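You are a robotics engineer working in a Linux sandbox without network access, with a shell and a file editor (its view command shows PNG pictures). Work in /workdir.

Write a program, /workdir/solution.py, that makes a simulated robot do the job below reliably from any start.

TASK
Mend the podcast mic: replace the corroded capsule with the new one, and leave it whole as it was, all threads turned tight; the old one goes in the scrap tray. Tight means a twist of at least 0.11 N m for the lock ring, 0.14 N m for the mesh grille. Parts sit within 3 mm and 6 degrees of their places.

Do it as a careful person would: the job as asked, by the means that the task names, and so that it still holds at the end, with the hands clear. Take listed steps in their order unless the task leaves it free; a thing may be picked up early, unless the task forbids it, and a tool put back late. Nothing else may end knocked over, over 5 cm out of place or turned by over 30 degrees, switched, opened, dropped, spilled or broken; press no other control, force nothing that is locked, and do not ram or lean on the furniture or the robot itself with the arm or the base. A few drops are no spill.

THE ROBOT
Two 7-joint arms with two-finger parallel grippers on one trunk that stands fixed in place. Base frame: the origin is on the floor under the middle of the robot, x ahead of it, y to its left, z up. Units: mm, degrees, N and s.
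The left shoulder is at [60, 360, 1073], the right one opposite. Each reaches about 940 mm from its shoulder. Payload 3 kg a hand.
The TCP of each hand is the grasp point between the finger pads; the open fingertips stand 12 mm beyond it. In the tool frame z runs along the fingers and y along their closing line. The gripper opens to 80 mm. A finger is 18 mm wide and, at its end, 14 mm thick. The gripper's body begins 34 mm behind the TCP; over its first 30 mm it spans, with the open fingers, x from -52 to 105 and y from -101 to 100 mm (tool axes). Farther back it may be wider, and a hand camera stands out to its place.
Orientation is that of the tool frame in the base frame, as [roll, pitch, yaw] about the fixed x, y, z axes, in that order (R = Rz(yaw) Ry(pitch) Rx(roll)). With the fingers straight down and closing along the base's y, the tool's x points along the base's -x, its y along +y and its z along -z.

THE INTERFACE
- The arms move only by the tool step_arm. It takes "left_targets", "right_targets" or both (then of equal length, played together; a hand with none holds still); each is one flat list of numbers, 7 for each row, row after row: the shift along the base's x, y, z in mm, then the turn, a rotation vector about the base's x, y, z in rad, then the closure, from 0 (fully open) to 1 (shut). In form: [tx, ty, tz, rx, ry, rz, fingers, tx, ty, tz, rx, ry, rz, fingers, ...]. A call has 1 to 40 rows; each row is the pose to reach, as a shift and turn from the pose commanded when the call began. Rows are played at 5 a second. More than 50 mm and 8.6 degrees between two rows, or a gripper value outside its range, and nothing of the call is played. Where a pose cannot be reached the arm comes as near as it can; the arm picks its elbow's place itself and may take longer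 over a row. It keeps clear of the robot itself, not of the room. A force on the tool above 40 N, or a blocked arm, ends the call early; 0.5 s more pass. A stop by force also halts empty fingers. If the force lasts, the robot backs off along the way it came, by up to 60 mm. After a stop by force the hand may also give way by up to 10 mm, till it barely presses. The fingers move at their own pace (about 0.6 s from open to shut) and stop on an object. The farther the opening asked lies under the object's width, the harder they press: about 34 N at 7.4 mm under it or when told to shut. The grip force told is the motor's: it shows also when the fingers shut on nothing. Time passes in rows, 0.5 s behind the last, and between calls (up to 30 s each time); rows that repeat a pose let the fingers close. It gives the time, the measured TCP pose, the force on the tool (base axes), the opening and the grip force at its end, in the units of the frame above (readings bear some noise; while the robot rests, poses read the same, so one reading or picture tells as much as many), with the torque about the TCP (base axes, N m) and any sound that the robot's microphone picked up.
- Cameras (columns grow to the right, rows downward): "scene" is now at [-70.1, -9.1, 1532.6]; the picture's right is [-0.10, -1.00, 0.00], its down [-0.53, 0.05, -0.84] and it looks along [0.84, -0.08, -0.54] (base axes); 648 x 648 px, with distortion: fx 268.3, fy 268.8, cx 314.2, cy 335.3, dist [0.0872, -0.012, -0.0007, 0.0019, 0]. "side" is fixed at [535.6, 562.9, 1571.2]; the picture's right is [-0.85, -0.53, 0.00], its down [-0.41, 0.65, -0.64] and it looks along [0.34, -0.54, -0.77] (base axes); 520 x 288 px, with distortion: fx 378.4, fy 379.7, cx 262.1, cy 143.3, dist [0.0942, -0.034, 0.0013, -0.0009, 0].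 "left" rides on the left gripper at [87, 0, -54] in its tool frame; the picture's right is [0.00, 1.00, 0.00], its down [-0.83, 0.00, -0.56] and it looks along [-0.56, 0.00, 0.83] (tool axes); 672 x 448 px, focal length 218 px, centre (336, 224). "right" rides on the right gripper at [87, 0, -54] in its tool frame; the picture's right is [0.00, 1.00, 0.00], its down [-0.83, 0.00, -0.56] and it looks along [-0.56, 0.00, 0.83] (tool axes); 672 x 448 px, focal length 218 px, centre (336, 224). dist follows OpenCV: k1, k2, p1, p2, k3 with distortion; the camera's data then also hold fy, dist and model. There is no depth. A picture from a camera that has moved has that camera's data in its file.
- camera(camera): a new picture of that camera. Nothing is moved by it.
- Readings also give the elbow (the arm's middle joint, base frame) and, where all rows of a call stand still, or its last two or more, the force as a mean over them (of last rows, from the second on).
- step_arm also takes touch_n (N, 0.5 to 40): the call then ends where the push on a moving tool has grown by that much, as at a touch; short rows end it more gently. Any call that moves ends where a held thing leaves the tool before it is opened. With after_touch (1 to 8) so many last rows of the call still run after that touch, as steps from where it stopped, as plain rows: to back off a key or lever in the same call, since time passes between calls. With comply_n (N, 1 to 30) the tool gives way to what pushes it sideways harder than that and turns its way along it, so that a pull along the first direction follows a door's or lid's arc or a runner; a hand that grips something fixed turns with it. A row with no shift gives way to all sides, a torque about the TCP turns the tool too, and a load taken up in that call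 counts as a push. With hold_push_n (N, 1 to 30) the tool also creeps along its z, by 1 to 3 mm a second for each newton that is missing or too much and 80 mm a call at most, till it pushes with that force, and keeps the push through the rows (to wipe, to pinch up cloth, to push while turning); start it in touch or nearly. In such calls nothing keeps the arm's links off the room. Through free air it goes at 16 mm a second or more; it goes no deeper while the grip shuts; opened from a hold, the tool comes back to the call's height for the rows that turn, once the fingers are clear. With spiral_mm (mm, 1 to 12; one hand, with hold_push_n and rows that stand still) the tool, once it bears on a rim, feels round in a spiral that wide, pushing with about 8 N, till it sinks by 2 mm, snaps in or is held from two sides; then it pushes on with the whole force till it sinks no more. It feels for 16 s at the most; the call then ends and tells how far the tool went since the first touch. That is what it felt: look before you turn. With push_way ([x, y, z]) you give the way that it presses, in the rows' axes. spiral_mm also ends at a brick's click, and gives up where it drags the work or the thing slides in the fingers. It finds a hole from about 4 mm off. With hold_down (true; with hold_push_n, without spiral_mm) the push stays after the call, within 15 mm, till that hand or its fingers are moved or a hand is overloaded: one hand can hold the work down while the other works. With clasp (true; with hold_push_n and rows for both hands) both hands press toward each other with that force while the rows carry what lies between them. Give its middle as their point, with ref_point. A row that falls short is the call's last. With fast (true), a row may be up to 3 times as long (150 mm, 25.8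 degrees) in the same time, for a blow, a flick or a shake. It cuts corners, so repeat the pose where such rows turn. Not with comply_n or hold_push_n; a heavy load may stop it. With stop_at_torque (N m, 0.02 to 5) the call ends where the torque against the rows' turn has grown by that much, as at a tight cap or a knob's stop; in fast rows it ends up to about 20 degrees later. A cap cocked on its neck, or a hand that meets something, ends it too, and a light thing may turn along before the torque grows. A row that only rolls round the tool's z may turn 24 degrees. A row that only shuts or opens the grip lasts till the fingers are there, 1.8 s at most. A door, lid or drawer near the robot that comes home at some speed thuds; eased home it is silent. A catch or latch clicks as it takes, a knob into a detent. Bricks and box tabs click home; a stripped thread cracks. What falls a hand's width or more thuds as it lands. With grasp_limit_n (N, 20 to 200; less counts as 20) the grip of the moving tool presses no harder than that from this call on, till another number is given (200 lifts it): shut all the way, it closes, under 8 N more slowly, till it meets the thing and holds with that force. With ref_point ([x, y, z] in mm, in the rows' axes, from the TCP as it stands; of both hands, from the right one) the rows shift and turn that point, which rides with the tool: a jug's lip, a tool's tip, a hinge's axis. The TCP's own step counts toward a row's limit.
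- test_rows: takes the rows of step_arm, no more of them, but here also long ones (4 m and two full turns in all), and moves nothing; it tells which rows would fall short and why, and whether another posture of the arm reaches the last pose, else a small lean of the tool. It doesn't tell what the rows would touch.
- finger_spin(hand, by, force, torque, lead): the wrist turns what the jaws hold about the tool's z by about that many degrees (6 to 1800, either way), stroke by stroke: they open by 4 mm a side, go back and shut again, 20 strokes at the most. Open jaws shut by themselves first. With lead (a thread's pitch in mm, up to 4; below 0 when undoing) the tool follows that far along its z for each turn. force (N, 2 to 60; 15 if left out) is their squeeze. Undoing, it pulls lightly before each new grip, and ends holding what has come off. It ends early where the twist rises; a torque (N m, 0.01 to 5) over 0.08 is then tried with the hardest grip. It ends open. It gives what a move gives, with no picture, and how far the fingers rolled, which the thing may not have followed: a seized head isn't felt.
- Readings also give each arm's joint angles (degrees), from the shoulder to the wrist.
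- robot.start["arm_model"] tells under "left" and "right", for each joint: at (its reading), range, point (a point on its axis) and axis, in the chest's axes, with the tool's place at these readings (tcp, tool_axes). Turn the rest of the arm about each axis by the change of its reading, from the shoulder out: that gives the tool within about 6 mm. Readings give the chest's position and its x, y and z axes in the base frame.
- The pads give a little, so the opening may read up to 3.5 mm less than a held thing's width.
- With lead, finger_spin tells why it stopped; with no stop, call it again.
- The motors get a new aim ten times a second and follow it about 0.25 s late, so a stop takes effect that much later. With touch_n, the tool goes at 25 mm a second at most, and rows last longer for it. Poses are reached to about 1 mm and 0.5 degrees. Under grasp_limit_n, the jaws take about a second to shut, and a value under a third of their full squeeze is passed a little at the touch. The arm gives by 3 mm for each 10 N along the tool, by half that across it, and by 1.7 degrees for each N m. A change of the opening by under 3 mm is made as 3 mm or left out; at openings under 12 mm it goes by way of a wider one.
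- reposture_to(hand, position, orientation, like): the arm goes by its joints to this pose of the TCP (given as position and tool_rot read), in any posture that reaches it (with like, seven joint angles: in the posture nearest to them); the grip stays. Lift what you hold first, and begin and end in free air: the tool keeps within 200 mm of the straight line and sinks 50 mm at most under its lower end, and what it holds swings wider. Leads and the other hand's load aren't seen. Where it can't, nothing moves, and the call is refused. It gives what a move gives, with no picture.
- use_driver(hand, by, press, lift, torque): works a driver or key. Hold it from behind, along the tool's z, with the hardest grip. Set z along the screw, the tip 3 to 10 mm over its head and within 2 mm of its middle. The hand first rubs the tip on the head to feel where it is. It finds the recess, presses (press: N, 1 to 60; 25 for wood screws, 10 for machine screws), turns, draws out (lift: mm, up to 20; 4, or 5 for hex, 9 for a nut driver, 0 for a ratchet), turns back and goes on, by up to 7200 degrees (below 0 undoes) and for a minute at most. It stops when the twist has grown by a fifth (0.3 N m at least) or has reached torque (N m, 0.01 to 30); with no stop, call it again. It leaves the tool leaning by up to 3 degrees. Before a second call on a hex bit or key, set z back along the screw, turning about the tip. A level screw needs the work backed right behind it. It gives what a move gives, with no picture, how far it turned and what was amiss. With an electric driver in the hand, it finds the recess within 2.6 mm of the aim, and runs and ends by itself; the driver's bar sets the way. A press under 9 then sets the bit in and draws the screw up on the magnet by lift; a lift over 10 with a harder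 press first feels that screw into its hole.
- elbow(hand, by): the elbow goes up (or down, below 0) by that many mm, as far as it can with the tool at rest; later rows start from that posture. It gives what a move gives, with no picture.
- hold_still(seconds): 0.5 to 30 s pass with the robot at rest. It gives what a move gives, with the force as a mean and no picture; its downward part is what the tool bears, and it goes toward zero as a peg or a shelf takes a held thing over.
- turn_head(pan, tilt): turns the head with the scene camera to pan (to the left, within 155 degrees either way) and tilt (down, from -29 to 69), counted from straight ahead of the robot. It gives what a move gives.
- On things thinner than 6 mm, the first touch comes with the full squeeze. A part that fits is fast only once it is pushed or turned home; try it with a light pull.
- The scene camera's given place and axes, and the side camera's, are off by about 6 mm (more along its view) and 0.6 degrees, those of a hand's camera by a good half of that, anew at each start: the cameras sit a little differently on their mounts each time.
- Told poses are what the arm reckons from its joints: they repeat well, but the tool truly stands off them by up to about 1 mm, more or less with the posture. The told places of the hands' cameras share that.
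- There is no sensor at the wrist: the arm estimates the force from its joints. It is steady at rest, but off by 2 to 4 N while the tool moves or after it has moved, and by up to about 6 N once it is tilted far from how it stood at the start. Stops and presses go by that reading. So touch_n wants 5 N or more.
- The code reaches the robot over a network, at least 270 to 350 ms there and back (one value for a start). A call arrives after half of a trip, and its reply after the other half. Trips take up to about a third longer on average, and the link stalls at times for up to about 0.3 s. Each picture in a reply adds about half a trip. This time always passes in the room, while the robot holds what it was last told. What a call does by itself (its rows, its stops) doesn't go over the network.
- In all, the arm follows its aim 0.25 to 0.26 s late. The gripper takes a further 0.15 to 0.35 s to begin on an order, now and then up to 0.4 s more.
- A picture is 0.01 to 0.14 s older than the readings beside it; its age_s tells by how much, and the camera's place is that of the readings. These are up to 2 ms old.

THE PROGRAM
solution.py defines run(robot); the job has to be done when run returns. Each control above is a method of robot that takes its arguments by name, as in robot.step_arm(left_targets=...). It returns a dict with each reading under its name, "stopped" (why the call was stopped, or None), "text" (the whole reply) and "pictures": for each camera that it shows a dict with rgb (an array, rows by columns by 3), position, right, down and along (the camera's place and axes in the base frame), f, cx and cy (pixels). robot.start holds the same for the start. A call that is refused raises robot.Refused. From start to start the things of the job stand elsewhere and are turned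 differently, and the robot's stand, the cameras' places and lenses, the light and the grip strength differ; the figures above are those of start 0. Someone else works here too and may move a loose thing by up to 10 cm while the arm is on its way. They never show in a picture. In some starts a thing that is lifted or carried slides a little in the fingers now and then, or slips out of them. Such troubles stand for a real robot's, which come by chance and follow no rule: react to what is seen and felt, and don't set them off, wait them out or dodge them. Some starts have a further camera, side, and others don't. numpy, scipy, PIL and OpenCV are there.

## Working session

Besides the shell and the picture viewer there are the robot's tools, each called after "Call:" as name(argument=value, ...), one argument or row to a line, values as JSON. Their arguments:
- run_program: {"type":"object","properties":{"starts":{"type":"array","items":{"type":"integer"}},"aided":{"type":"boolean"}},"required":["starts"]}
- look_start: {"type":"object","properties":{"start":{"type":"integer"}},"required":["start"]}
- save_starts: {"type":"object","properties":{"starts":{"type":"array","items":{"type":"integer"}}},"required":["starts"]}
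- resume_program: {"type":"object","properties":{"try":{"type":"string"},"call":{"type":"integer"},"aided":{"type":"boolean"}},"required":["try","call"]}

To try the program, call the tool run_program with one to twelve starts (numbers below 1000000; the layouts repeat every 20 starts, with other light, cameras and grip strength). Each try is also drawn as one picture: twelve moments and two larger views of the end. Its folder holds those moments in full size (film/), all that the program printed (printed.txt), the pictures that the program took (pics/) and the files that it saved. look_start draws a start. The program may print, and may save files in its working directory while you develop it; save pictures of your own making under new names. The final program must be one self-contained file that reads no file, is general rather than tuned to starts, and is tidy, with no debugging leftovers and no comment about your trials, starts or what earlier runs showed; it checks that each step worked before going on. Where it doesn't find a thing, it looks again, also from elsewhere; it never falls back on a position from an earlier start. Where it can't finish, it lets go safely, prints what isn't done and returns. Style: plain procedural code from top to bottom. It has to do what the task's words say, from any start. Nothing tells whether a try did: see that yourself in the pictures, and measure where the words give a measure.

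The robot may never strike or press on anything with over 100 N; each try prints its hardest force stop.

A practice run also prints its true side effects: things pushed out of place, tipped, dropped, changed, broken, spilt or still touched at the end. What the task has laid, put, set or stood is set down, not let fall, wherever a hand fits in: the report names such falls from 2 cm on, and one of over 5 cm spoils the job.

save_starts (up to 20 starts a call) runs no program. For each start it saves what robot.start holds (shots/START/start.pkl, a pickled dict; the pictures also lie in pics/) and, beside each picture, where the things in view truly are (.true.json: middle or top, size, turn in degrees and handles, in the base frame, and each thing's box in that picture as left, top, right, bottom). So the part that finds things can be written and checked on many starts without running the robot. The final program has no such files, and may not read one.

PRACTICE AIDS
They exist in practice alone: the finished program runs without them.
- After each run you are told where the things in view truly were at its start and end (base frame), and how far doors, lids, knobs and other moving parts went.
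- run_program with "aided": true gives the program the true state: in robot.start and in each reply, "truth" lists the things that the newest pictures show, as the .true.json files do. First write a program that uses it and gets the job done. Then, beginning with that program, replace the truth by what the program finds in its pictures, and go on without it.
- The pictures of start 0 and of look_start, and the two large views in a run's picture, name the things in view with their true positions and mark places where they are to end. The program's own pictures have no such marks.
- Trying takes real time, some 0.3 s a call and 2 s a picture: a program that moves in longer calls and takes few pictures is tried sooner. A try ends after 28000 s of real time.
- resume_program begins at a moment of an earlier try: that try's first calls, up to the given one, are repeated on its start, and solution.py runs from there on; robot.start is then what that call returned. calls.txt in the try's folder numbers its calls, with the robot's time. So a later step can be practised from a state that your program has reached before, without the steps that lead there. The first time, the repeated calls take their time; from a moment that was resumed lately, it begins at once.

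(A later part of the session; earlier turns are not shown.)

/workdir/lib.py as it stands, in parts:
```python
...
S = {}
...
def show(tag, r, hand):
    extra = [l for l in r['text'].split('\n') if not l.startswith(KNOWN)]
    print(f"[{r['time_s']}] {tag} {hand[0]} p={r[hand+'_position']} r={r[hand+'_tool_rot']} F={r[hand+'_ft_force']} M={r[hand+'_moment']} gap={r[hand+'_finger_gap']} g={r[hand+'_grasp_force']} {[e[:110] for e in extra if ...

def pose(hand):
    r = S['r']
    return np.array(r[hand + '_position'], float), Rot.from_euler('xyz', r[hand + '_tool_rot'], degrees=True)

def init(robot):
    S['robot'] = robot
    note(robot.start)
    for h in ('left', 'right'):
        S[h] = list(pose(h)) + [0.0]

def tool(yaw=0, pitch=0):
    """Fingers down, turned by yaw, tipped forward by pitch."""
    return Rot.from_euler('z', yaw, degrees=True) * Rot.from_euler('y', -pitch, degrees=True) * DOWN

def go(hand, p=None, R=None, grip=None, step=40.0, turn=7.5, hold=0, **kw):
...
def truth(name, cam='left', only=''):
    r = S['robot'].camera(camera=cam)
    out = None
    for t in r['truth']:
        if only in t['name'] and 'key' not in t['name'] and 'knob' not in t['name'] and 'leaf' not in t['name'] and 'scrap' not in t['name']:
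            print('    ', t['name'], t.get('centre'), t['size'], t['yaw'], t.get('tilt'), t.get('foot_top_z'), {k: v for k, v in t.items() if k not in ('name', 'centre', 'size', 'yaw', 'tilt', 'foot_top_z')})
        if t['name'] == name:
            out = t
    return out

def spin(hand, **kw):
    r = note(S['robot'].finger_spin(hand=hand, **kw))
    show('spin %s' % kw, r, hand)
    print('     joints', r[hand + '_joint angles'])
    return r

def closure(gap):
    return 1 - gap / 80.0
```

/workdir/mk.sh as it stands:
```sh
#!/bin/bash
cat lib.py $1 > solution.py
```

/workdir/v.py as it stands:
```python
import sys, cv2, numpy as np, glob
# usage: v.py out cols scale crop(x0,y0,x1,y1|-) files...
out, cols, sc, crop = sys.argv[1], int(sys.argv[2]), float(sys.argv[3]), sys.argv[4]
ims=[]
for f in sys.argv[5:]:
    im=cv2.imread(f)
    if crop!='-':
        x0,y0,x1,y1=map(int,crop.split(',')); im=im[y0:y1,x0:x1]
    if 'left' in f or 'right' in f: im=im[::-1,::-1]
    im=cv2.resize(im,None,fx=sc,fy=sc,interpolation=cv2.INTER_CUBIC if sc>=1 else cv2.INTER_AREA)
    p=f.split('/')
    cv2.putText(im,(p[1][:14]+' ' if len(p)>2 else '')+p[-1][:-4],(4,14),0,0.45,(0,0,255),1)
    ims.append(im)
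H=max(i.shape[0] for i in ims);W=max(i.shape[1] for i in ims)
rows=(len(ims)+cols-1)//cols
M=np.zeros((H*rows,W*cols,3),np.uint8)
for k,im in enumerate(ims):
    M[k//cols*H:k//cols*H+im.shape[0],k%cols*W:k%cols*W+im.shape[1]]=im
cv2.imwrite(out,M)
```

Call:
resume_program(
  try="010_start3",
  call=4,
  aided=true,
)

```text
start 3: the program ran to its end; ended at 199 s after 60 calls; force stops 0; side effects: none; picture: runs/011_start3/film.png
truly, at the start (base frame, mm): podcast mic middle [678.0, 38.0, 768.0], turned -70.0 degrees; new capsule middle [760.0, 182.0, 757.0], turned 155.0 degrees; pop liner middle [678.0, 38.0, 816.0], turned -70.0 degrees; lock ring middle [678.0, 38.0, 795.0], turned -70.0 degrees; mesh grille middle [678.0, 38.0, 808.0], turned -70.0 degrees; pod scrap top [810.0, -130.0, 744.0], turned -90.0 degrees; scrap tray middle [810.0, -130.0, 754.0], turned -90.0 degrees; cream keycap middle [675.0, 410.0, 746.0], turned -90.0 degrees; pink keycap middle [700.0, 362.0, 746.0], turned -90.0 degrees; pink keycap middle [725.0, 410.0, 746.0], turned -90.0 degrees; cream keycap middle [750.0, 362.0, 746.0], turned -90.0 degrees; black knob middle [670.0, 515.0, 748.0], turned -90.0 degrees; cream keycap middle [775.0, 410.0, 746.0], turned -90.0 degrees; cream keycap middle [800.0, 362.0, 746.0], turned -90.0 degrees
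truly, at the end (base frame, mm): podcast mic middle [678.0, 38.0, 768.0], turned -69.0 degrees; new capsule middle [760.0, 182.0, 757.0], turned 155.0 degrees; pop liner middle [678.0, 38.0, 816.0], turned -69.0 degrees; lock ring middle [678.0, 38.0, 795.0], turned -69.0 degrees; mesh grille middle [639.0, 237.0, 770.0], turned -75.0 degrees; pod scrap top [810.0, -130.0, 744.0], turned -90.0 degrees; pink keycap middle [700.0, 362.0, 746.0], turned -90.0 degrees; cream keycap middle [750.0, 362.0, 746.0], turned -90.0 degrees; cream keycap middle [675.0, 410.0, 746.0], turned -90.0 degrees; pink keycap middle [725.0, 410.0, 746.0], turned -90.0 degrees; cream keycap middle [800.0, 362.0, 746.0], turned -90.0 degrees; cream keycap middle [775.0, 410.0, 746.0], turned -90.0 degrees; teal keycap middle [825.0, 410.0, 746.0], turned -90.0 degrees; black knob middle [670.0, 515.0, 748.0], turned -90.0 degrees; black knob middle [670.0, 570.0, 748.0], turned -90.0 degrees; scrap tray middle [810.0, -130.0, 754.0], turned -90.0 degrees
, 179.8] F=[-0.6, -1.1, 1.7] M=[0.05, -0.09, 0.07] gap=80.0 g=0.1 []
     mesh grille [640.0, 235.0, 770.0] [48.0, 48.0, 60.0] -75.0 0 [740.0, 800.0] {}
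[174.0] go [640. 235. 780.] l p=[640.7, 235.1, 780.2] r=[-180.0, 0.0, 179.8] F=[-0.7, -1.0, 1.3] M=[0.06, -0.11, 0.08] gap=80.0 g=0.0 []
[176.2] go [640.7 235.1 780.2] l p=[640.5, 235.0, 780.1] r=[-180.0, -0.1, 179.8] F=[-0.7, -0.9, 1.6] M=[0.04, -0.1, 0.06] gap=46.4 g=40.3 []
[177.5] go [640. 235. 800.] l p=[640.1, 235.4, 799.5] r=[179.9, -0.1, 179.8] F=[-0.3, 0.4, 0.6] M=[-0.05, -0.01, -0.06] gap=46.4 g=40.3 []
[178.8] go [640. 235. 780.] l p=[639.8, 235.0, 781.0] r=[-180.0, 0.0, 179.8] F=[-0.7, -0.9, 1.0] M=[0.04, -0.03, 0.08] gap=46.4 g=40.2 []
[180.6] go [639.8 235.  781. ] l p=[639.7, 234.9, 780.9] r=[-180.0, 0.0, 179.8] F=[-0.5, -0.7, 1.6] M=[0.04, -0.02, 0.08] gap=80.0 g=0.0 []
     mesh grille [639.0, 236.0, 770.0] [48.0, 48.0, 60.0] -75.0 0 [740.0, 800.0] {}
[182.2] go [639. 236. 790.] l p=[639.1, 235.7, 789.5] r=[-180.0, -0.1, 179.8] F=[0.6, -0.5, 0.3] M=[0.09, 0.1, -0.02] gap=80.0 g=0.0 []
[185.4] go [639.1 235.7 789.5] l p=[639.0, 235.2, 789.7] r=[-180.0, 0.0, -179.8] F=[0.3, -0.2, 0.2] M=[0.06, 0.1, -0.02] gap=46.4 g=19.6 []
[186.8] go [639. 236. 810.] l p=[639.2, 236.3, 809.6] r=[-180.0, -0.1, -179.8] F=[-0.8, -1.3, -1.2] M=[0.21, -0.12, -0.18] gap=46.4 g=19.7 []
[188.1] go [639. 236. 790.] l p=[639.0, 236.4, 790.6] r=[-180.0, 0.0, -179.8] F=[-1.0, -1.5, 0.8] M=[0.17, -0.13, 0.06] gap=46.4 g=19.7 []
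[189.9] go [639.  236.4 790.6] l p=[639.0, 236.2, 790.5] r=[-180.0, 0.0, -179.8] F=[-1.0, -1.4, 1.1] M=[0.16, -0.13, 0.08] gap=80.0 g=0.1 []
     mesh grille [639.0, 237.0, 770.0] [48.0, 48.0, 60.0] -75.0 0 [740.0, 800.0] {}
[191.4] go [639. 237. 790.] l p=[638.9, 237.4, 790.2] r=[-180.0, 0.0, -179.8] F=[-1.1, -1.9, 0.4] M=[0.18, -0.17, 0.03] gap=80.0 g=0.1 []
[193.5] go [638.9 237.4 790.2] l p=[639.0, 237.3, 789.8] r=[-180.0, 0.0, -179.8] F=[-0.5, -1.7, 0.7] M=[0.14, -0.13, 0.03] gap=46.4 g=39.9 []
[194.9] go [639. 237. 810.] l p=[638.9, 237.1, 810.2] r=[-180.0, 0.0, -179.8] F=[-0.8, -0.3, 0.1] M=[-0.01, -0.16, -0.05] gap=46.4 g=40.2 []
[196.3] go [639. 237. 790.] l p=[639.2, 236.8, 790.2] r=[-180.0, 0.0, -179.8] F=[-1.7, -0.9, 1.9] M=[0.05, -0.24, -0.01] gap=46.4 g=40.0 []
[198.6] go [639.2 236.8 790.2] l p=[639.1, 236.7, 790.0] r=[-180.0, 0.0, -179.8] F=[-1.6, -1.2, 2.4] M=[0.08, -0.23, 0.01] gap=80.0 g=0.1 []
     mesh grille [639.0, 237.0, 770.0] [48.0, 48.0, 60.0] -75.0 0 [740.0, 800.0] {}
```

```bash
cd /workdir; sed 's/ r=\[[^]]*\]//; s/ M=\[[^]]*\]//' runs/011*/printed.txt | cut -c1-200 | grep -v "g=0.[0-9] \[\]" | head -60
```

```text
[113.9] spin {'by': -1500, 'force': 30, 'lead': -1.5} l p=[677.8, 38.0, 845.7] F=[-0.4, -0.1, -1.1] gap=46.2 g=28.0 ['fingers rolled: -360.0', 'strokes: 3', 'stopped: it has come off its thread and is
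     joints [38.4, 42.2, -12.9, 91.9, 12.3, 46.6, 112.0]
     mesh grille [678.0, 38.0, 817.0] [48.0, 48.0, 60.0] 17.0 1 [786.0, 847.0] {}
[116.0] go [677.8  38.  925.7] l p=[677.4, 38.8, 925.3] F=[-1.9, -0.8, 0.4] gap=46.2 g=20.9 []
     mesh grille [678.0, 39.0, 897.0] [48.0, 48.0, 60.0] 17.0 1 [866.0, 927.0] {}
[119.9] go [640. 230. 916.] l p=[640.3, 229.3, 916.7] F=[-0.2, -1.2, 0.6] gap=46.2 g=20.6 []
[121.3] go [640. 230. 808.] l p=[639.8, 230.3, 807.9] F=[-0.6, -0.6, 0.6] gap=46.2 g=20.4 []
[123.0] go [640. 230. 780.] l p=[639.4, 230.5, 798.9] F=[1.2, -0.1, 1.8] gap=46.2 g=20.8 ['stopped in row 1 (left hand): the force on the tool changed by as much as was asked; the commanded pose now l
     mesh grille [639.0, 231.0, 770.0] [48.0, 48.0, 60.0] -75.0 0 [740.0, 800.0] {}
     mesh grille [640.0, 231.0, 770.0] [48.0, 48.0, 60.0] -75.0 0 [740.0, 800.0] {}
     mesh grille [640.0, 231.0, 770.0] [48.0, 48.0, 60.0] -75.0 0 [740.0, 800.0] {}
[132.1] go [639.9 230.4 799.9] l p=[639.9, 230.4, 799.8] F=[1.0, -0.6, 1.3] gap=46.2 g=19.1 []
[133.5] go [640. 231. 820.] l p=[640.1, 231.2, 820.4] F=[-0.1, -0.4, -0.5] gap=46.2 g=18.8 []
[134.9] go [640. 231. 800.] l p=[639.9, 231.3, 800.0] F=[-0.7, -1.6, 0.1] gap=46.2 g=18.6 []
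     mesh grille [640.0, 232.0, 770.0] [48.0, 48.0, 60.0] -75.0 0 [740.0, 800.0] {}
[140.6] go [640.2 231.9 800. ] l p=[640.2, 231.5, 800.2] F=[-0.3, -1.7, 0.5] gap=46.0 g=39.2 []
[141.8] go [640. 232. 820.] l p=[640.4, 232.3, 819.3] F=[0.3, -0.7, -1.1] gap=46.0 g=39.5 []
[143.0] go [640. 232. 800.] l p=[639.7, 232.4, 800.5] F=[0.2, -0.6, 1.0] gap=46.0 g=40.1 []
     mesh grille [639.0, 233.0, 770.0] [48.0, 48.0, 60.0] -75.0 0 [740.0, 800.0] {}
[149.6] go [638.7 232.6 796.2] l p=[638.7, 232.6, 796.2] F=[0.3, -0.5, 1.7] gap=46.2 g=18.9 []
[150.9] go [639. 233. 816.] l p=[639.0, 232.5, 816.5] F=[-0.4, -0.9, -0.3] gap=46.2 g=19.3 []
[152.3] go [639. 233. 796.] l p=[639.5, 233.4, 796.1] F=[-1.3, -2.4, 2.5] gap=46.2 g=19.1 []
     mesh grille [640.0, 233.0, 770.0] [48.0, 48.0, 60.0] -75.0 0 [740.0, 800.0] {}
[158.2] go [640.  233.5 795.9] l p=[640.0, 233.2, 796.0] F=[-1.5, -1.6, 0.3] gap=46.4 g=40.0 []
[159.8] go [640. 233. 816.] l p=[640.2, 233.5, 815.8] F=[-1.2, -1.2, 0.2] gap=46.4 g=40.1 []
[161.0] go [640. 233. 796.] l p=[639.9, 232.5, 796.4] F=[-0.1, 0.3, 1.9] gap=46.4 g=39.9 []
     mesh grille [640.0, 234.0, 770.0] [48.0, 48.0, 60.0] -75.0 0 [740.0, 800.0] {}
[167.7] go [639.5 233.6 779.6] l p=[639.4, 233.5, 779.9] F=[0.0, 0.6, 2.0] gap=46.4 g=20.4 []
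[169.2] go [640. 234. 800.] l p=[640.5, 234.5, 800.1] F=[-0.6, 0.6, 0.3] gap=46.4 g=19.8 []
[170.6] go [640. 234. 780.] l p=[639.7, 233.5, 779.8] F=[-0.6, -0.8, 1.4] gap=46.4 g=20.3 []
     mesh grille [640.0, 235.0, 770.0] [48.0, 48.0, 60.0] -75.0 0 [740.0, 800.0] {}
[176.2] go [640.7 235.1 780.2] l p=[640.5, 235.0, 780.1] F=[-0.7, -0.9, 1.6] gap=46.4 g=40.3 []
[177.5] go [640. 235. 800.] l p=[640.1, 235.4, 799.5] F=[-0.3, 0.4, 0.6] gap=46.4 g=40.3 []
[178.8] go [640. 235. 780.] l p=[639.8, 235.0, 781.0] F=[-0.7, -0.9, 1.0] gap=46.4 g=40.2 []
     mesh grille [639.0, 236.0, 770.0] [48.0, 48.0, 60.0] -75.0 0 [740.0, 800.0] {}
[185.4] go [639.1 235.7 789.5] l p=[639.0, 235.2, 789.7] F=[0.3, -0.2, 0.2] gap=46.4 g=19.6 []
[186.8] go [639. 236. 810.] l p=[639.2, 236.3, 809.6] F=[-0.8, -1.3, -1.2] gap=46.4 g=19.7 []
[188.1] go [639. 236. 790.] l p=[639.0, 236.4, 790.6] F=[-1.0, -1.5, 0.8] gap=46.4 g=19.7 []
     mesh grille [639.0, 237.0, 770.0] [48.0, 48.0, 60.0] -75.0 0 [740.0, 800.0] {}
[193.5] go [638.9 237.4 790.2] l p=[639.0, 237.3, 789.8] F=[-0.5, -1.7, 0.7] gap=46.4 g=39.9 []
[194.9] go [639. 237. 810.] l p=[638.9, 237.1, 810.2] F=[-0.8, -0.3, 0.1] gap=46.4 g=40.2 []
[196.3] go [639. 237. 790.] l p=[639.2, 236.8, 790.2] F=[-1.7, -0.9, 1.9] gap=46.4 g=40.0 []
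     mesh grille [639.0, 237.0, 770.0] [48.0, 48.0, 60.0] -75.0 0 [740.0, 800.0] {}
```

```bash
cd /workdir; sed -n 10,17p runs/011*/calls.txt; python3 - <<'E'
s=open('lib.py').read()
s=s.replace("S = {}\n","S = {}\nLOG = open('log.txt', 'w')\ndef print(*a):\n    LOG.write(' '.join(str(x) for x in a) + '\\n'); LOG.flush()\n")
s=s.replace(" r={r[hand+'_tool_rot']}","")
s=s.replace("t.get('centre'), t['size'], t['yaw'], t.get('tilt'), t.get('foot_top_z'), {k: v for k, v in t.items() if k not in ('name', 'centre', 'size', 'yaw', 'tilt', 'foot_top_z')})","t.get('centre'), t['size'], t['yaw'], t.get('tilt'), t.get('foot_top_z'))")
s=s.replace("if only in t['name'] and","if any(o in t['name'] for o in only.split(',')) and")
open('lib.py','w').write(s)
E
cat > e2.py <<'E'

def run(robot):
    init(robot)
    m = [678, 38]
    go('left', [640, 230, 900])
    go('left', [*m, 900]); truth('', only='liner')
    go('left', [*m, 820]); truth('', only='liner')
    for g in (42, 38, 35, 32):
        go('left', grip=closure(g), hold=2, grasp_limit_n=20)
    truth('', only='liner')
    go('left', [*m, 826], step=2, hold=3); truth('', only='liner')
    go('left', [*m, 870], step=10); truth('', only='liner,caps')
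    go('left', [640, -80, 870]); 
    go('left', [640, -80, 765]); 
    go('left', [640, -80, 754], touch_n=5); truth('', only='liner')
    go('left', grip=0, hold=2); truth('', only='liner')
    go('left', [640, -80, 870]); 
    go('left', [*m, 870]); truth('', only='caps,ring')
    go('left', [*m, 820]); truth('', only='caps,ring')
    go('left', [*m, 803]); truth('', only='caps,ring')
E
./mk.sh e2.py
```

```text
10 121.3 s step_arm
11 123.0 s step_arm
12 123.4 s camera
13 125.2 s step_arm
14 125.5 s camera
15 127.3 s step_arm
16 127.7 s camera
17 128.8 s step_arm
```

Call:
resume_program(
  try="011_start3",
  call=15,
  aided=true,
)

```text
start 3: the program ran to its end; ended at 159 s after 27 calls; force stops 0; side effects: none; picture: runs/012_start3/film.png
truly, at the start (base frame, mm): podcast mic middle [678.0, 38.0, 768.0], turned -70.0 degrees; new capsule middle [760.0, 182.0, 757.0], turned 155.0 degrees; pop liner middle [678.0, 38.0, 816.0], turned -70.0 degrees; lock ring middle [678.0, 38.0, 795.0], turned -70.0 degrees; mesh grille middle [678.0, 38.0, 808.0], turned -70.0 degrees; pod scrap top [810.0, -130.0, 744.0], turned -90.0 degrees; scrap tray middle [810.0, -130.0, 754.0], turned -90.0 degrees; cream keycap middle [675.0, 410.0, 746.0], turned -90.0 degrees; pink keycap middle [700.0, 362.0, 746.0], turned -90.0 degrees; pink keycap middle [725.0, 410.0, 746.0], turned -90.0 degrees; cream keycap middle [750.0, 362.0, 746.0], turned -90.0 degrees; black knob middle [670.0, 515.0, 748.0], turned -90.0 degrees; cream keycap middle [775.0, 410.0, 746.0], turned -90.0 degrees; cream keycap middle [800.0, 362.0, 746.0], turned -90.0 degrees
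truly, at the end (base frame, mm): podcast mic middle [678.0, 38.0, 768.0], turned -69.0 degrees; new capsule middle [760.0, 182.0, 757.0], turned 155.0 degrees; pop liner middle [655.0, -37.0, 754.0], turned -68.0 degrees; lock ring middle [678.0, 38.0, 795.0], turned -69.0 degrees; mesh grille middle [640.0, 231.0, 770.0], turned -75.0 degrees; corroded capsule middle [678.0, 38.0, 803.0], turned -69.0 degrees; pod scrap top [810.0, -130.0, 744.0], turned -90.0 degrees; scrap tray middle [810.0, -130.0, 754.0], turned -90.0 degrees; microphone leaflet middle [1000.0, 79.0, 873.0], turned -94.0 degrees; pink keycap middle [700.0, 362.0, 746.0], turned -90.0 degrees; cream keycap middle [800.0, 362.0, 746.0], turned -90.0 degrees; cream keycap middle [675.0, 410.0, 746.0], turned -90.0 degrees
```

```bash
cd /workdir; D=$(ls -d runs/012*); cat $D/log.txt | cut -c1-220; F=($(ls $D/pics/*left.png)); python3 v.py pics/a.png 3 1.8 170,130,500,400 ${F[@]:1}
```

```text
[128.7] go [640. 230. 900.] l p=[640.4, 229.6, 900.8] F=[0.1, -1.3, -0.3] M=[0.19, -0.01, -0.18] gap=80.0 g=0.1 []
[130.6] go [678.  38. 900.] l p=[678.4, 38.5, 899.9] F=[-0.6, 0.7, 1.0] M=[-0.03, 0.0, -0.06] gap=80.0 g=0.1 []
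     pop liner [678.0, 38.0, 816.0] [37.0, 37.0, 28.0] -69.0 0 [802.0, 830.0]
[132.5] go [678.  38. 820.] l p=[677.4, 38.2, 819.9] F=[-0.2, -0.6, 1.1] M=[0.13, -0.11, 0.05] gap=80.0 g=0.1 []
     pop liner [678.0, 38.0, 816.0] [37.0, 37.0, 28.0] -69.0 0 [802.0, 830.0]
[136.0] go [677.4  38.2 819.9] l p=[677.2, 38.2, 820.1] F=[-0.2, -0.5, 1.2] M=[0.12, -0.11, 0.08] gap=42.0 g=0.0 []
[137.9] go [677.2  38.2 820.1] l p=[677.2, 38.2, 820.1] F=[-0.2, -0.6, 1.3] M=[0.13, -0.11, 0.09] gap=38.0 g=0.1 []
[139.3] go [677.2  38.2 820.1] l p=[677.2, 38.2, 820.1] F=[-0.3, -0.5, 1.5] M=[0.11, -0.12, 0.06] gap=36.7 g=20.2 []
[140.8] go [677.2  38.2 820.1] l p=[677.2, 38.2, 820.1] F=[-0.3, -0.4, 1.4] M=[0.08, -0.14, 0.08] gap=36.7 g=19.2 []
     pop liner [678.0, 38.0, 816.0] [37.0, 37.0, 28.0] -69.0 0 [802.0, 830.0]
[143.3] go [678.  38. 826.] l p=[678.2, 37.7, 825.8] F=[-0.2, -0.8, 0.7] M=[0.13, -0.04, 0.06] gap=36.9 g=21.0 []
     pop liner [679.0, 38.0, 822.0] [37.0, 37.0, 28.0] -69.0 0 [808.0, 836.0]
[145.6] go [678.  38. 870.] l p=[677.8, 38.3, 869.5] F=[-1.0, -1.1, 0.0] M=[0.27, -0.1, -0.08] gap=36.9 g=20.3 []
     new capsule [760.0, 182.0, 757.0] [27.0, 27.0, 34.0] 155.0 0 [740.0, 774.0]
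     pop liner [679.0, 38.0, 866.0] [37.0, 37.0, 28.0] -69.0 0 [852.0, 880.0]
     corroded capsule [678.0, 38.0, 803.0] [27.0, 27.0, 34.0] -69.0 0 [786.0, 820.0]
[147.5] go [640. -80. 870.] l p=[653.7, -37.2, 870.0] F=[-1.0, -0.6, 0.6] M=[0.1, -0.08, -0.05] gap=36.9 g=20.7 ['left hand out of reach, approached as far as the arm can: row 3 (row 3: the arm would meet the other arm; 
[148.5] go [640. -80. 765.] l p=[653.7, -37.3, 869.2] F=[-0.6, -1.0, 1.1] M=[0.14, -0.05, -0.03] gap=36.9 g=20.6 ['left hand out of reach, approached as far as the arm can: row 1 (row 1: the arm would meet the other arm;
[149.6] go [640. -80. 754.] l p=[653.7, -37.3, 869.4] F=[-0.7, -1.0, 1.1] M=[0.12, -0.07, -0.04] gap=36.9 g=20.6 ['left hand out of reach, approached as far as the arm can: row 1 (row 1: the arm would meet the other arm;
     pop liner [654.0, -37.0, 866.0] [37.0, 37.0, 28.0] -69.0 0 [851.0, 880.0]
[151.9] go [653.7 -37.3 869.4] l p=[653.7, -37.3, 869.4] F=[-0.8, -0.9, 1.1] M=[0.12, -0.06, -0.05] gap=80.0 g=0.0 ['heard: thud']
     pop liner [655.0, -37.0, 754.0] [37.0, 37.0, 28.0] -68.0 0 [740.0, 768.0]
[153.5] go [640. -80. 870.] l p=[653.7, -37.3, 869.4] F=[-0.6, -0.8, 1.0] M=[0.12, -0.06, -0.03] gap=80.0 g=0.1 ['left hand out of reach, approached as far as the arm can: row 1 (row 1: the arm would meet the other arm; 
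[154.7] go [678.  38. 870.] l p=[677.7, 37.3, 868.7] F=[0.2, -1.5, 1.4] M=[0.19, 0.07, -0.09] gap=80.0 g=0.1 []
     new capsule [760.0, 182.0, 757.0] [27.0, 27.0, 34.0] 155.0 0 [740.0, 774.0]
     lock ring [678.0, 38.0, 795.0] [37.0, 37.0, 14.0] -69.0 0 [788.0, 802.0]
     corroded capsule [678.0, 38.0, 803.0] [27.0, 27.0, 34.0] -69.0 0 [786.0, 820.0]
[156.4] go [678.  38. 820.] l p=[678.4, 38.3, 821.5] F=[0.0, -0.5, 1.3] M=[0.04, -0.09, -0.07] gap=80.0 g=0.1 []
     new capsule [760.0, 182.0, 757.0] [27.0, 27.0, 34.0] 155.0 0 [740.0, 774.0]
     lock ring [678.0, 38.0, 795.0] [37.0, 37.0, 14.0] -69.0 0 [788.0, 802.0]
     corroded capsule [678.0, 38.0, 803.0] [27.0, 27.0, 34.0] -69.0 0 [786.0, 820.0]
[157.9] go [678.  38. 803.] l p=[678.4, 38.3, 802.2] F=[1.0, 0.0, 0.4] M=[0.09, 0.06, -0.01] gap=80.0 g=0.0 []
     new capsule [760.0, 182.0, 757.0] [27.0, 27.0, 34.0] 155.0 0 [740.0, 774.0]
     lock ring [678.0, 38.0, 795.0] [37.0, 37.0, 14.0] -69.0 0 [788.0, 802.0]
     corroded capsule [678.0, 38.0, 803.0] [27.0, 27.0, 34.0] -69.0 0 [786.0, 820.0]
```

View /workdir/pics/a.png

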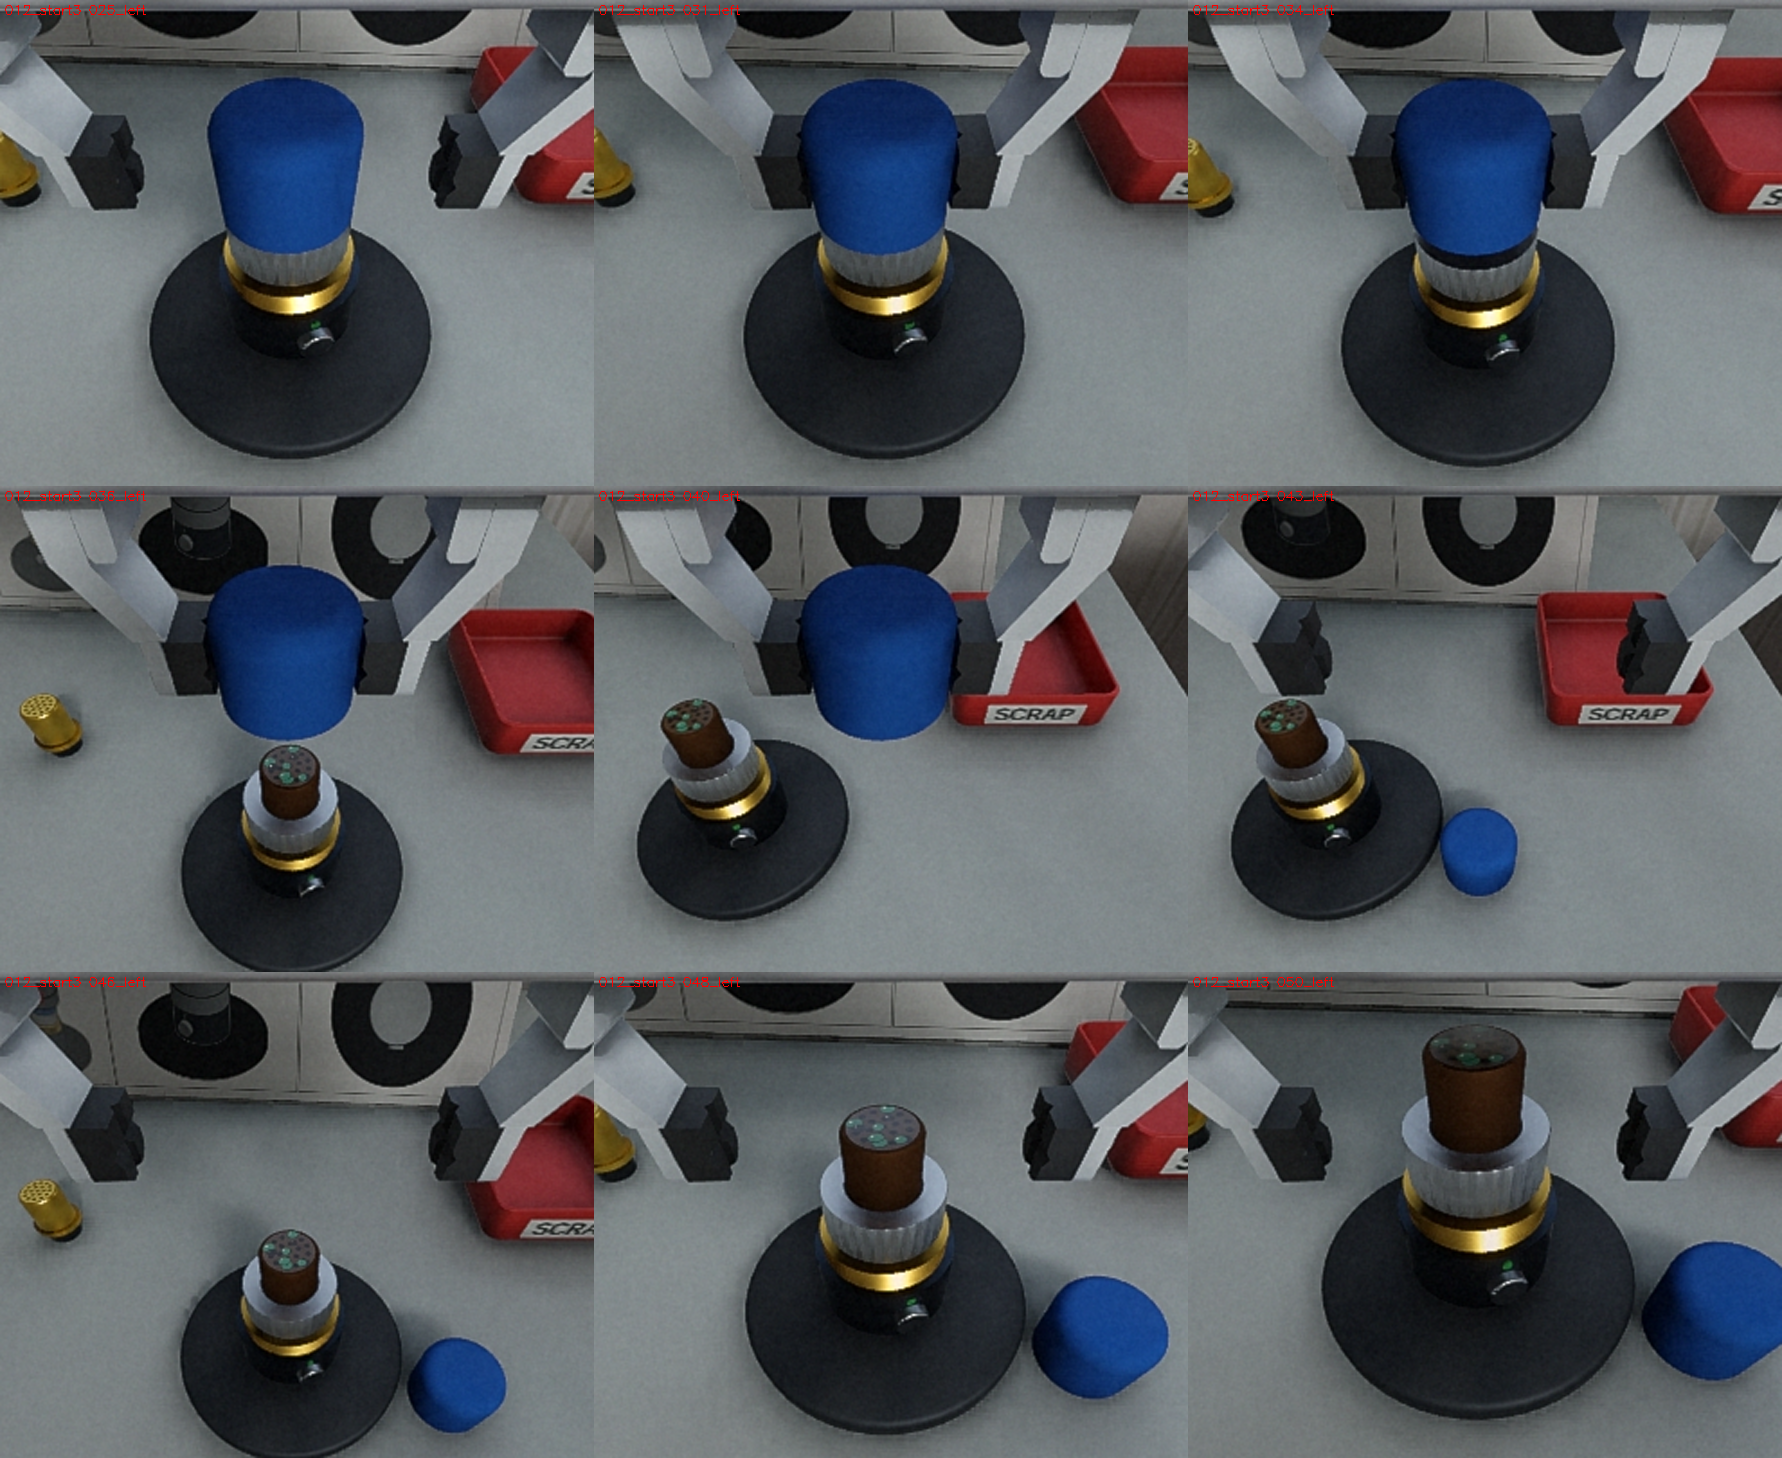

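```bash
cd /workdir; tail -2 runs/012*/calls.txt; cat > e2.py <<'E'

def run(robot):
    init(robot)
    m = [678, 38]
    go('right', [500, -400, 1050])
    for i in range(3):
        r = spin('left', by=-720, force=30, lead=-1.0); truth('', only='ring,corr')
        if r['stopped']: break
    S['left'][2] = 1.0
    p, R = pose('left')
    go('left', p + [0, 0, 10], step=3); truth('', only='ring,corr')
    go('left', p + [0, 0, 60], step=10)
    go('left', None, tool(0)); truth('', only='ring,corr')
    go('left', [760, -50, 870]); 
    go('left', [740, -50, 770]); 
    go('left', [740, -50, 750], touch_n=5); truth('', only='ring')
    go('left', grip=0, hold=2); truth('', only='ring')
    go('left', [740, -50, 870]); 
    go('left', [*m, 870]); truth('', only='corr')
    go('left', [*m, 812]); truth('', only='corr')
    go('left', grip=1, hold=2, grasp_limit_n=200)
    for z in (814, 816, 818, 820, 824):
        go('left', [*m, z], hold=3); truth('', only='corr,mic')
    go('left', [*m, 870]); truth('', only='corr')
E
./mk.sh e2.py
```

```text
41 157.9 s step_arm
42 158.3 s camera
```

Call:
resume_program(
  try="012_start3",
  call=41,
  aided=true,
)

```text
start 3: the program ran to its end; ended at 309 s after 34 calls; force stops 0; side effects: pod capsule old is still touched; picture: runs/013_start3/film.png
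truly, at the start (base frame, mm): podcast mic middle [678.0, 38.0, 768.0], turned -70.0 degrees; new capsule middle [760.0, 182.0, 757.0], turned 155.0 degrees; pop liner middle [678.0, 38.0, 816.0], turned -70.0 degrees; lock ring middle [678.0, 38.0, 795.0], turned -70.0 degrees; mesh grille middle [678.0, 38.0, 808.0], turned -70.0 degrees; pod scrap top [810.0, -130.0, 744.0], turned -90.0 degrees; scrap tray middle [810.0, -130.0, 754.0], turned -90.0 degrees; cream keycap middle [675.0, 410.0, 746.0], turned -90.0 degrees; pink keycap middle [700.0, 362.0, 746.0], turned -90.0 degrees; pink keycap middle [725.0, 410.0, 746.0], turned -90.0 degrees; cream keycap middle [750.0, 362.0, 746.0], turned -90.0 degrees; black knob middle [670.0, 515.0, 748.0], turned -90.0 degrees; cream keycap middle [775.0, 410.0, 746.0], turned -90.0 degrees; cream keycap middle [800.0, 362.0, 746.0], turned -90.0 degrees
truly, at the end (base frame, mm): podcast mic middle [678.0, 38.0, 768.0], turned -69.0 degrees; new capsule middle [760.0, 182.0, 757.0], turned 155.0 degrees; pop liner middle [655.0, -37.0, 754.0], turned -68.0 degrees; lock ring middle [740.0, -50.0, 747.0], turned -75.0 degrees; mesh grille middle [640.0, 231.0, 770.0], turned -75.0 degrees; corroded capsule middle [677.0, 39.0, 860.0], turned -69.0 degrees; pod scrap top [820.0, -133.0, 744.0], turned -94.0 degrees; scrap tray middle [820.0, -133.0, 754.0], turned -94.0 degrees; microphone leaflet middle [1000.0, 79.0, 873.0], turned -94.0 degrees; pink keycap middle [700.0, 362.0, 746.0], turned -90.0 degrees; cream keycap middle [750.0, 362.0, 746.0], turned -90.0 degrees; cream keycap middle [800.0, 362.0, 746.0], turned -90.0 degrees; cream keycap middle [675.0, 410.0, 746.0], turned -90.0 degrees; pink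 keycap middle [725.0, 410.0, 746.0], turned -90.0 degrees; cream keycap middle [775.0, 410.0, 746.0], turned -90.0 degrees; teal keycap middle [825.0, 410.0, 746.0], turned -90.0 degrees
```

```bash
cd /workdir; D=$(ls -d runs/013*); cat $D/log.txt | cut -c1-260; F=($(ls $D/pics/*left.png)); python3 v.py pics/a.png 4 1.5 190,130,480,400 ${F[@]:1}
```

```text
[160.2] go [ 500. -400. 1050.] r p=[500.0, -400.6, 1049.2] F=[-0.2, 1.0, 0.2] M=[0.05, 0.01, 0.08] gap=80.0 g=0.1 []
[234.3] spin {'by': -720, 'force': 30, 'lead': -1.0} l p=[677.7, 38.0, 803.4] F=[0.4, -1.0, 0.2] M=[0.15, 0.11, 0.01] gap=55.5 g=0.0 ['fingers rolled: -720.0', 'strokes: 6']
     joints [25.5, 46.3, 2.2, 89.9, -1.2, 44.3, 28.0]
     lock ring [678.0, 38.0, 797.0] [37.0, 37.0, 14.0] -75.0 0 [790.0, 804.0]
     corroded capsule [678.0, 38.0, 803.0] [27.0, 27.0, 34.0] -69.0 0 [786.0, 820.0]
[271.7] spin {'by': -720, 'force': 30, 'lead': -1.0} l p=[677.8, 37.8, 810.5] F=[-0.2, -1.0, 0.1] M=[0.07, -0.07, 0.07] gap=35.5 g=27.7 ['fingers rolled: -450.0', 'strokes: 4', 'stopped: it has come off its thread and is still held']
     joints [39.7, 46.7, -14.6, 90.0, 15.9, 45.7, 108.9]
     lock ring [678.0, 38.0, 805.0] [37.0, 37.0, 14.0] 16.0 1 [797.0, 813.0]
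     corroded capsule [678.0, 38.0, 803.0] [27.0, 27.0, 34.0] -69.0 0 [786.0, 820.0]
[274.5] go [677.8  37.8 820.5] l p=[678.2, 37.7, 819.0] F=[-0.5, -1.0, 0.0] M=[-0.02, -0.09, -0.1] gap=35.5 g=20.4 []
     lock ring [678.0, 38.0, 813.0] [37.0, 37.0, 14.0] 16.0 1 [806.0, 821.0]
     corroded capsule [678.0, 38.0, 803.0] [27.0, 27.0, 34.0] -69.0 0 [786.0, 820.0]
[277.1] go [677.8  37.8 870.5] l p=[677.7, 38.5, 870.6] F=[-0.6, -1.1, -0.9] M=[0.13, -0.04, -0.12] gap=35.5 g=20.4 []
[280.5] go [677.7  38.5 870.6] l p=[677.4, 38.8, 870.3] F=[-0.5, 0.0, 1.0] M=[0.1, -0.02, -0.05] gap=35.5 g=21.0 []
     lock ring [677.0, 39.0, 865.0] [37.0, 37.0, 14.0] -75.0 1 [857.0, 872.0]
     corroded capsule [678.0, 38.0, 803.0] [27.0, 27.0, 34.0] -69.0 0 [786.0, 820.0]
[282.7] go [760. -50. 870.] l p=[756.0, -47.1, 871.0] F=[-0.9, -0.9, 0.2] M=[0.03, -0.07, -0.03] gap=35.5 g=20.7 ['left hand out of reach, approached as far as the arm can: row 4 (row 4: the arm is stretched; short by 5.0 mm ']
[284.2] go [740. -50. 770.] l p=[740.1, -50.4, 768.9] F=[-0.9, -1.3, 1.4] M=[0.11, -0.17, 0.02] gap=35.5 g=20.1 []
[286.0] go [740. -50. 750.] l p=[740.4, -49.7, 753.4] F=[-1.2, -0.8, 1.8] M=[0.16, -0.32, 0.01] gap=35.5 g=20.0 ['stopped in row 1 (left hand): the force on the tool changed by as much as was asked; the commanded pose now li']
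     lock ring [740.0, -50.0, 747.0] [37.0, 37.0, 14.0] -75.0 1 [740.0, 755.0]
[288.7] go [740.4 -49.7 753.4] l p=[740.4, -49.8, 753.4] F=[-1.1, -0.9, 1.6] M=[0.2, -0.27, 0.03] gap=80.0 g=0.1 []
     lock ring [740.0, -50.0, 747.0] [37.0, 37.0, 14.0] -75.0 0 [740.0, 754.0]
[290.7] go [740. -50. 870.] l p=[739.5, -49.6, 869.2] F=[-0.3, -0.8, 0.3] M=[0.17, -0.19, 0.05] gap=80.0 g=0.1 []
[292.1] go [678.  38. 870.] l p=[678.3, 38.2, 871.0] F=[-0.6, -1.2, 0.8] M=[0.17, -0.13, 0.06] gap=80.0 g=0.1 []
     corroded capsule [678.0, 38.0, 803.0] [27.0, 27.0, 34.0] -69.0 0 [786.0, 820.0]
[293.9] go [678.  38. 812.] l p=[678.7, 37.5, 812.1] F=[-0.8, -0.3, 0.9] M=[-0.03, -0.02, -0.15] gap=80.0 g=0.0 []
     corroded capsule [678.0, 38.0, 803.0] [27.0, 27.0, 34.0] -69.0 0 [786.0, 820.0]
[296.4] go [678.7  37.5 812.1] l p=[678.3, 37.7, 812.5] F=[0.6, -0.4, 3.1] M=[0.02, 0.0, -0.11] gap=21.9 g=40.7 []
[298.1] go [678.  38. 814.] l p=[678.2, 37.7, 812.5] F=[-0.1, -0.7, 1.4] M=[0.03, 0.02, -0.13] gap=21.9 g=39.7 []
     podcast mic [678.0, 38.0, 768.0] [110.0, 110.0, 56.0] -69.0 0 [740.0, 796.0]
     corroded capsule [677.0, 38.0, 803.0] [27.0, 27.0, 34.0] -69.0 0 [786.0, 820.0]
[300.2] go [678.  38. 816.] l p=[678.1, 38.0, 816.4] F=[2.8, -1.4, -0.7] M=[-0.04, -0.09, -0.14] gap=21.9 g=40.1 []
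     podcast mic [678.0, 38.0, 768.0] [110.0, 110.0, 56.0] -69.0 0 [740.0, 796.0]
     corroded capsule [677.0, 38.0, 807.0] [27.0, 27.0, 34.0] -69.0 0 [790.0, 824.0]
[302.3] go [678.  38. 818.] l p=[678.3, 37.8, 819.0] F=[2.3, -1.6, -0.9] M=[0.0, -0.15, -0.09] gap=21.9 g=39.9 []
     podcast mic [678.0, 38.0, 768.0] [110.0, 110.0, 56.0] -69.0 0 [740.0, 796.0]
     corroded capsule [677.0, 38.0, 809.0] [27.0, 27.0, 34.0] -69.0 0 [792.0, 826.0]
[304.5] go [678.  38. 820.] l p=[678.2, 37.8, 819.0] F=[2.5, -1.9, -1.4] M=[0.01, -0.16, -0.08] gap=21.9 g=40.1 []
     podcast mic [678.0, 38.0, 768.0] [110.0, 110.0, 56.0] -69.0 0 [740.0, 796.0]
     corroded capsule [677.0, 38.0, 809.0] [27.0, 27.0, 34.0] -69.0 1 [792.0, 826.0]
[306.6] go [678.  38. 824.] l p=[676.9, 38.1, 823.8] F=[-1.1, -0.5, 0.1] M=[-0.03, -0.16, -0.03] gap=21.9 g=40.1 []
     podcast mic [678.0, 38.0, 768.0] [110.0, 110.0, 56.0] -69.0 0 [740.0, 796.0]
     corroded capsule [676.0, 38.0, 814.0] [27.0, 27.0, 34.0] -69.0 0 [797.0, 831.0]
[308.3] go [678.  38. 870.] l p=[678.0, 38.3, 870.4] F=[-0.5, -0.2, -0.2] M=[0.05, -0.14, -0.03] gap=21.9 g=40.2 []
     corroded capsule [677.0, 39.0, 861.0] [27.0, 27.0, 34.0] -69.0 0 [843.0, 878.0]
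```

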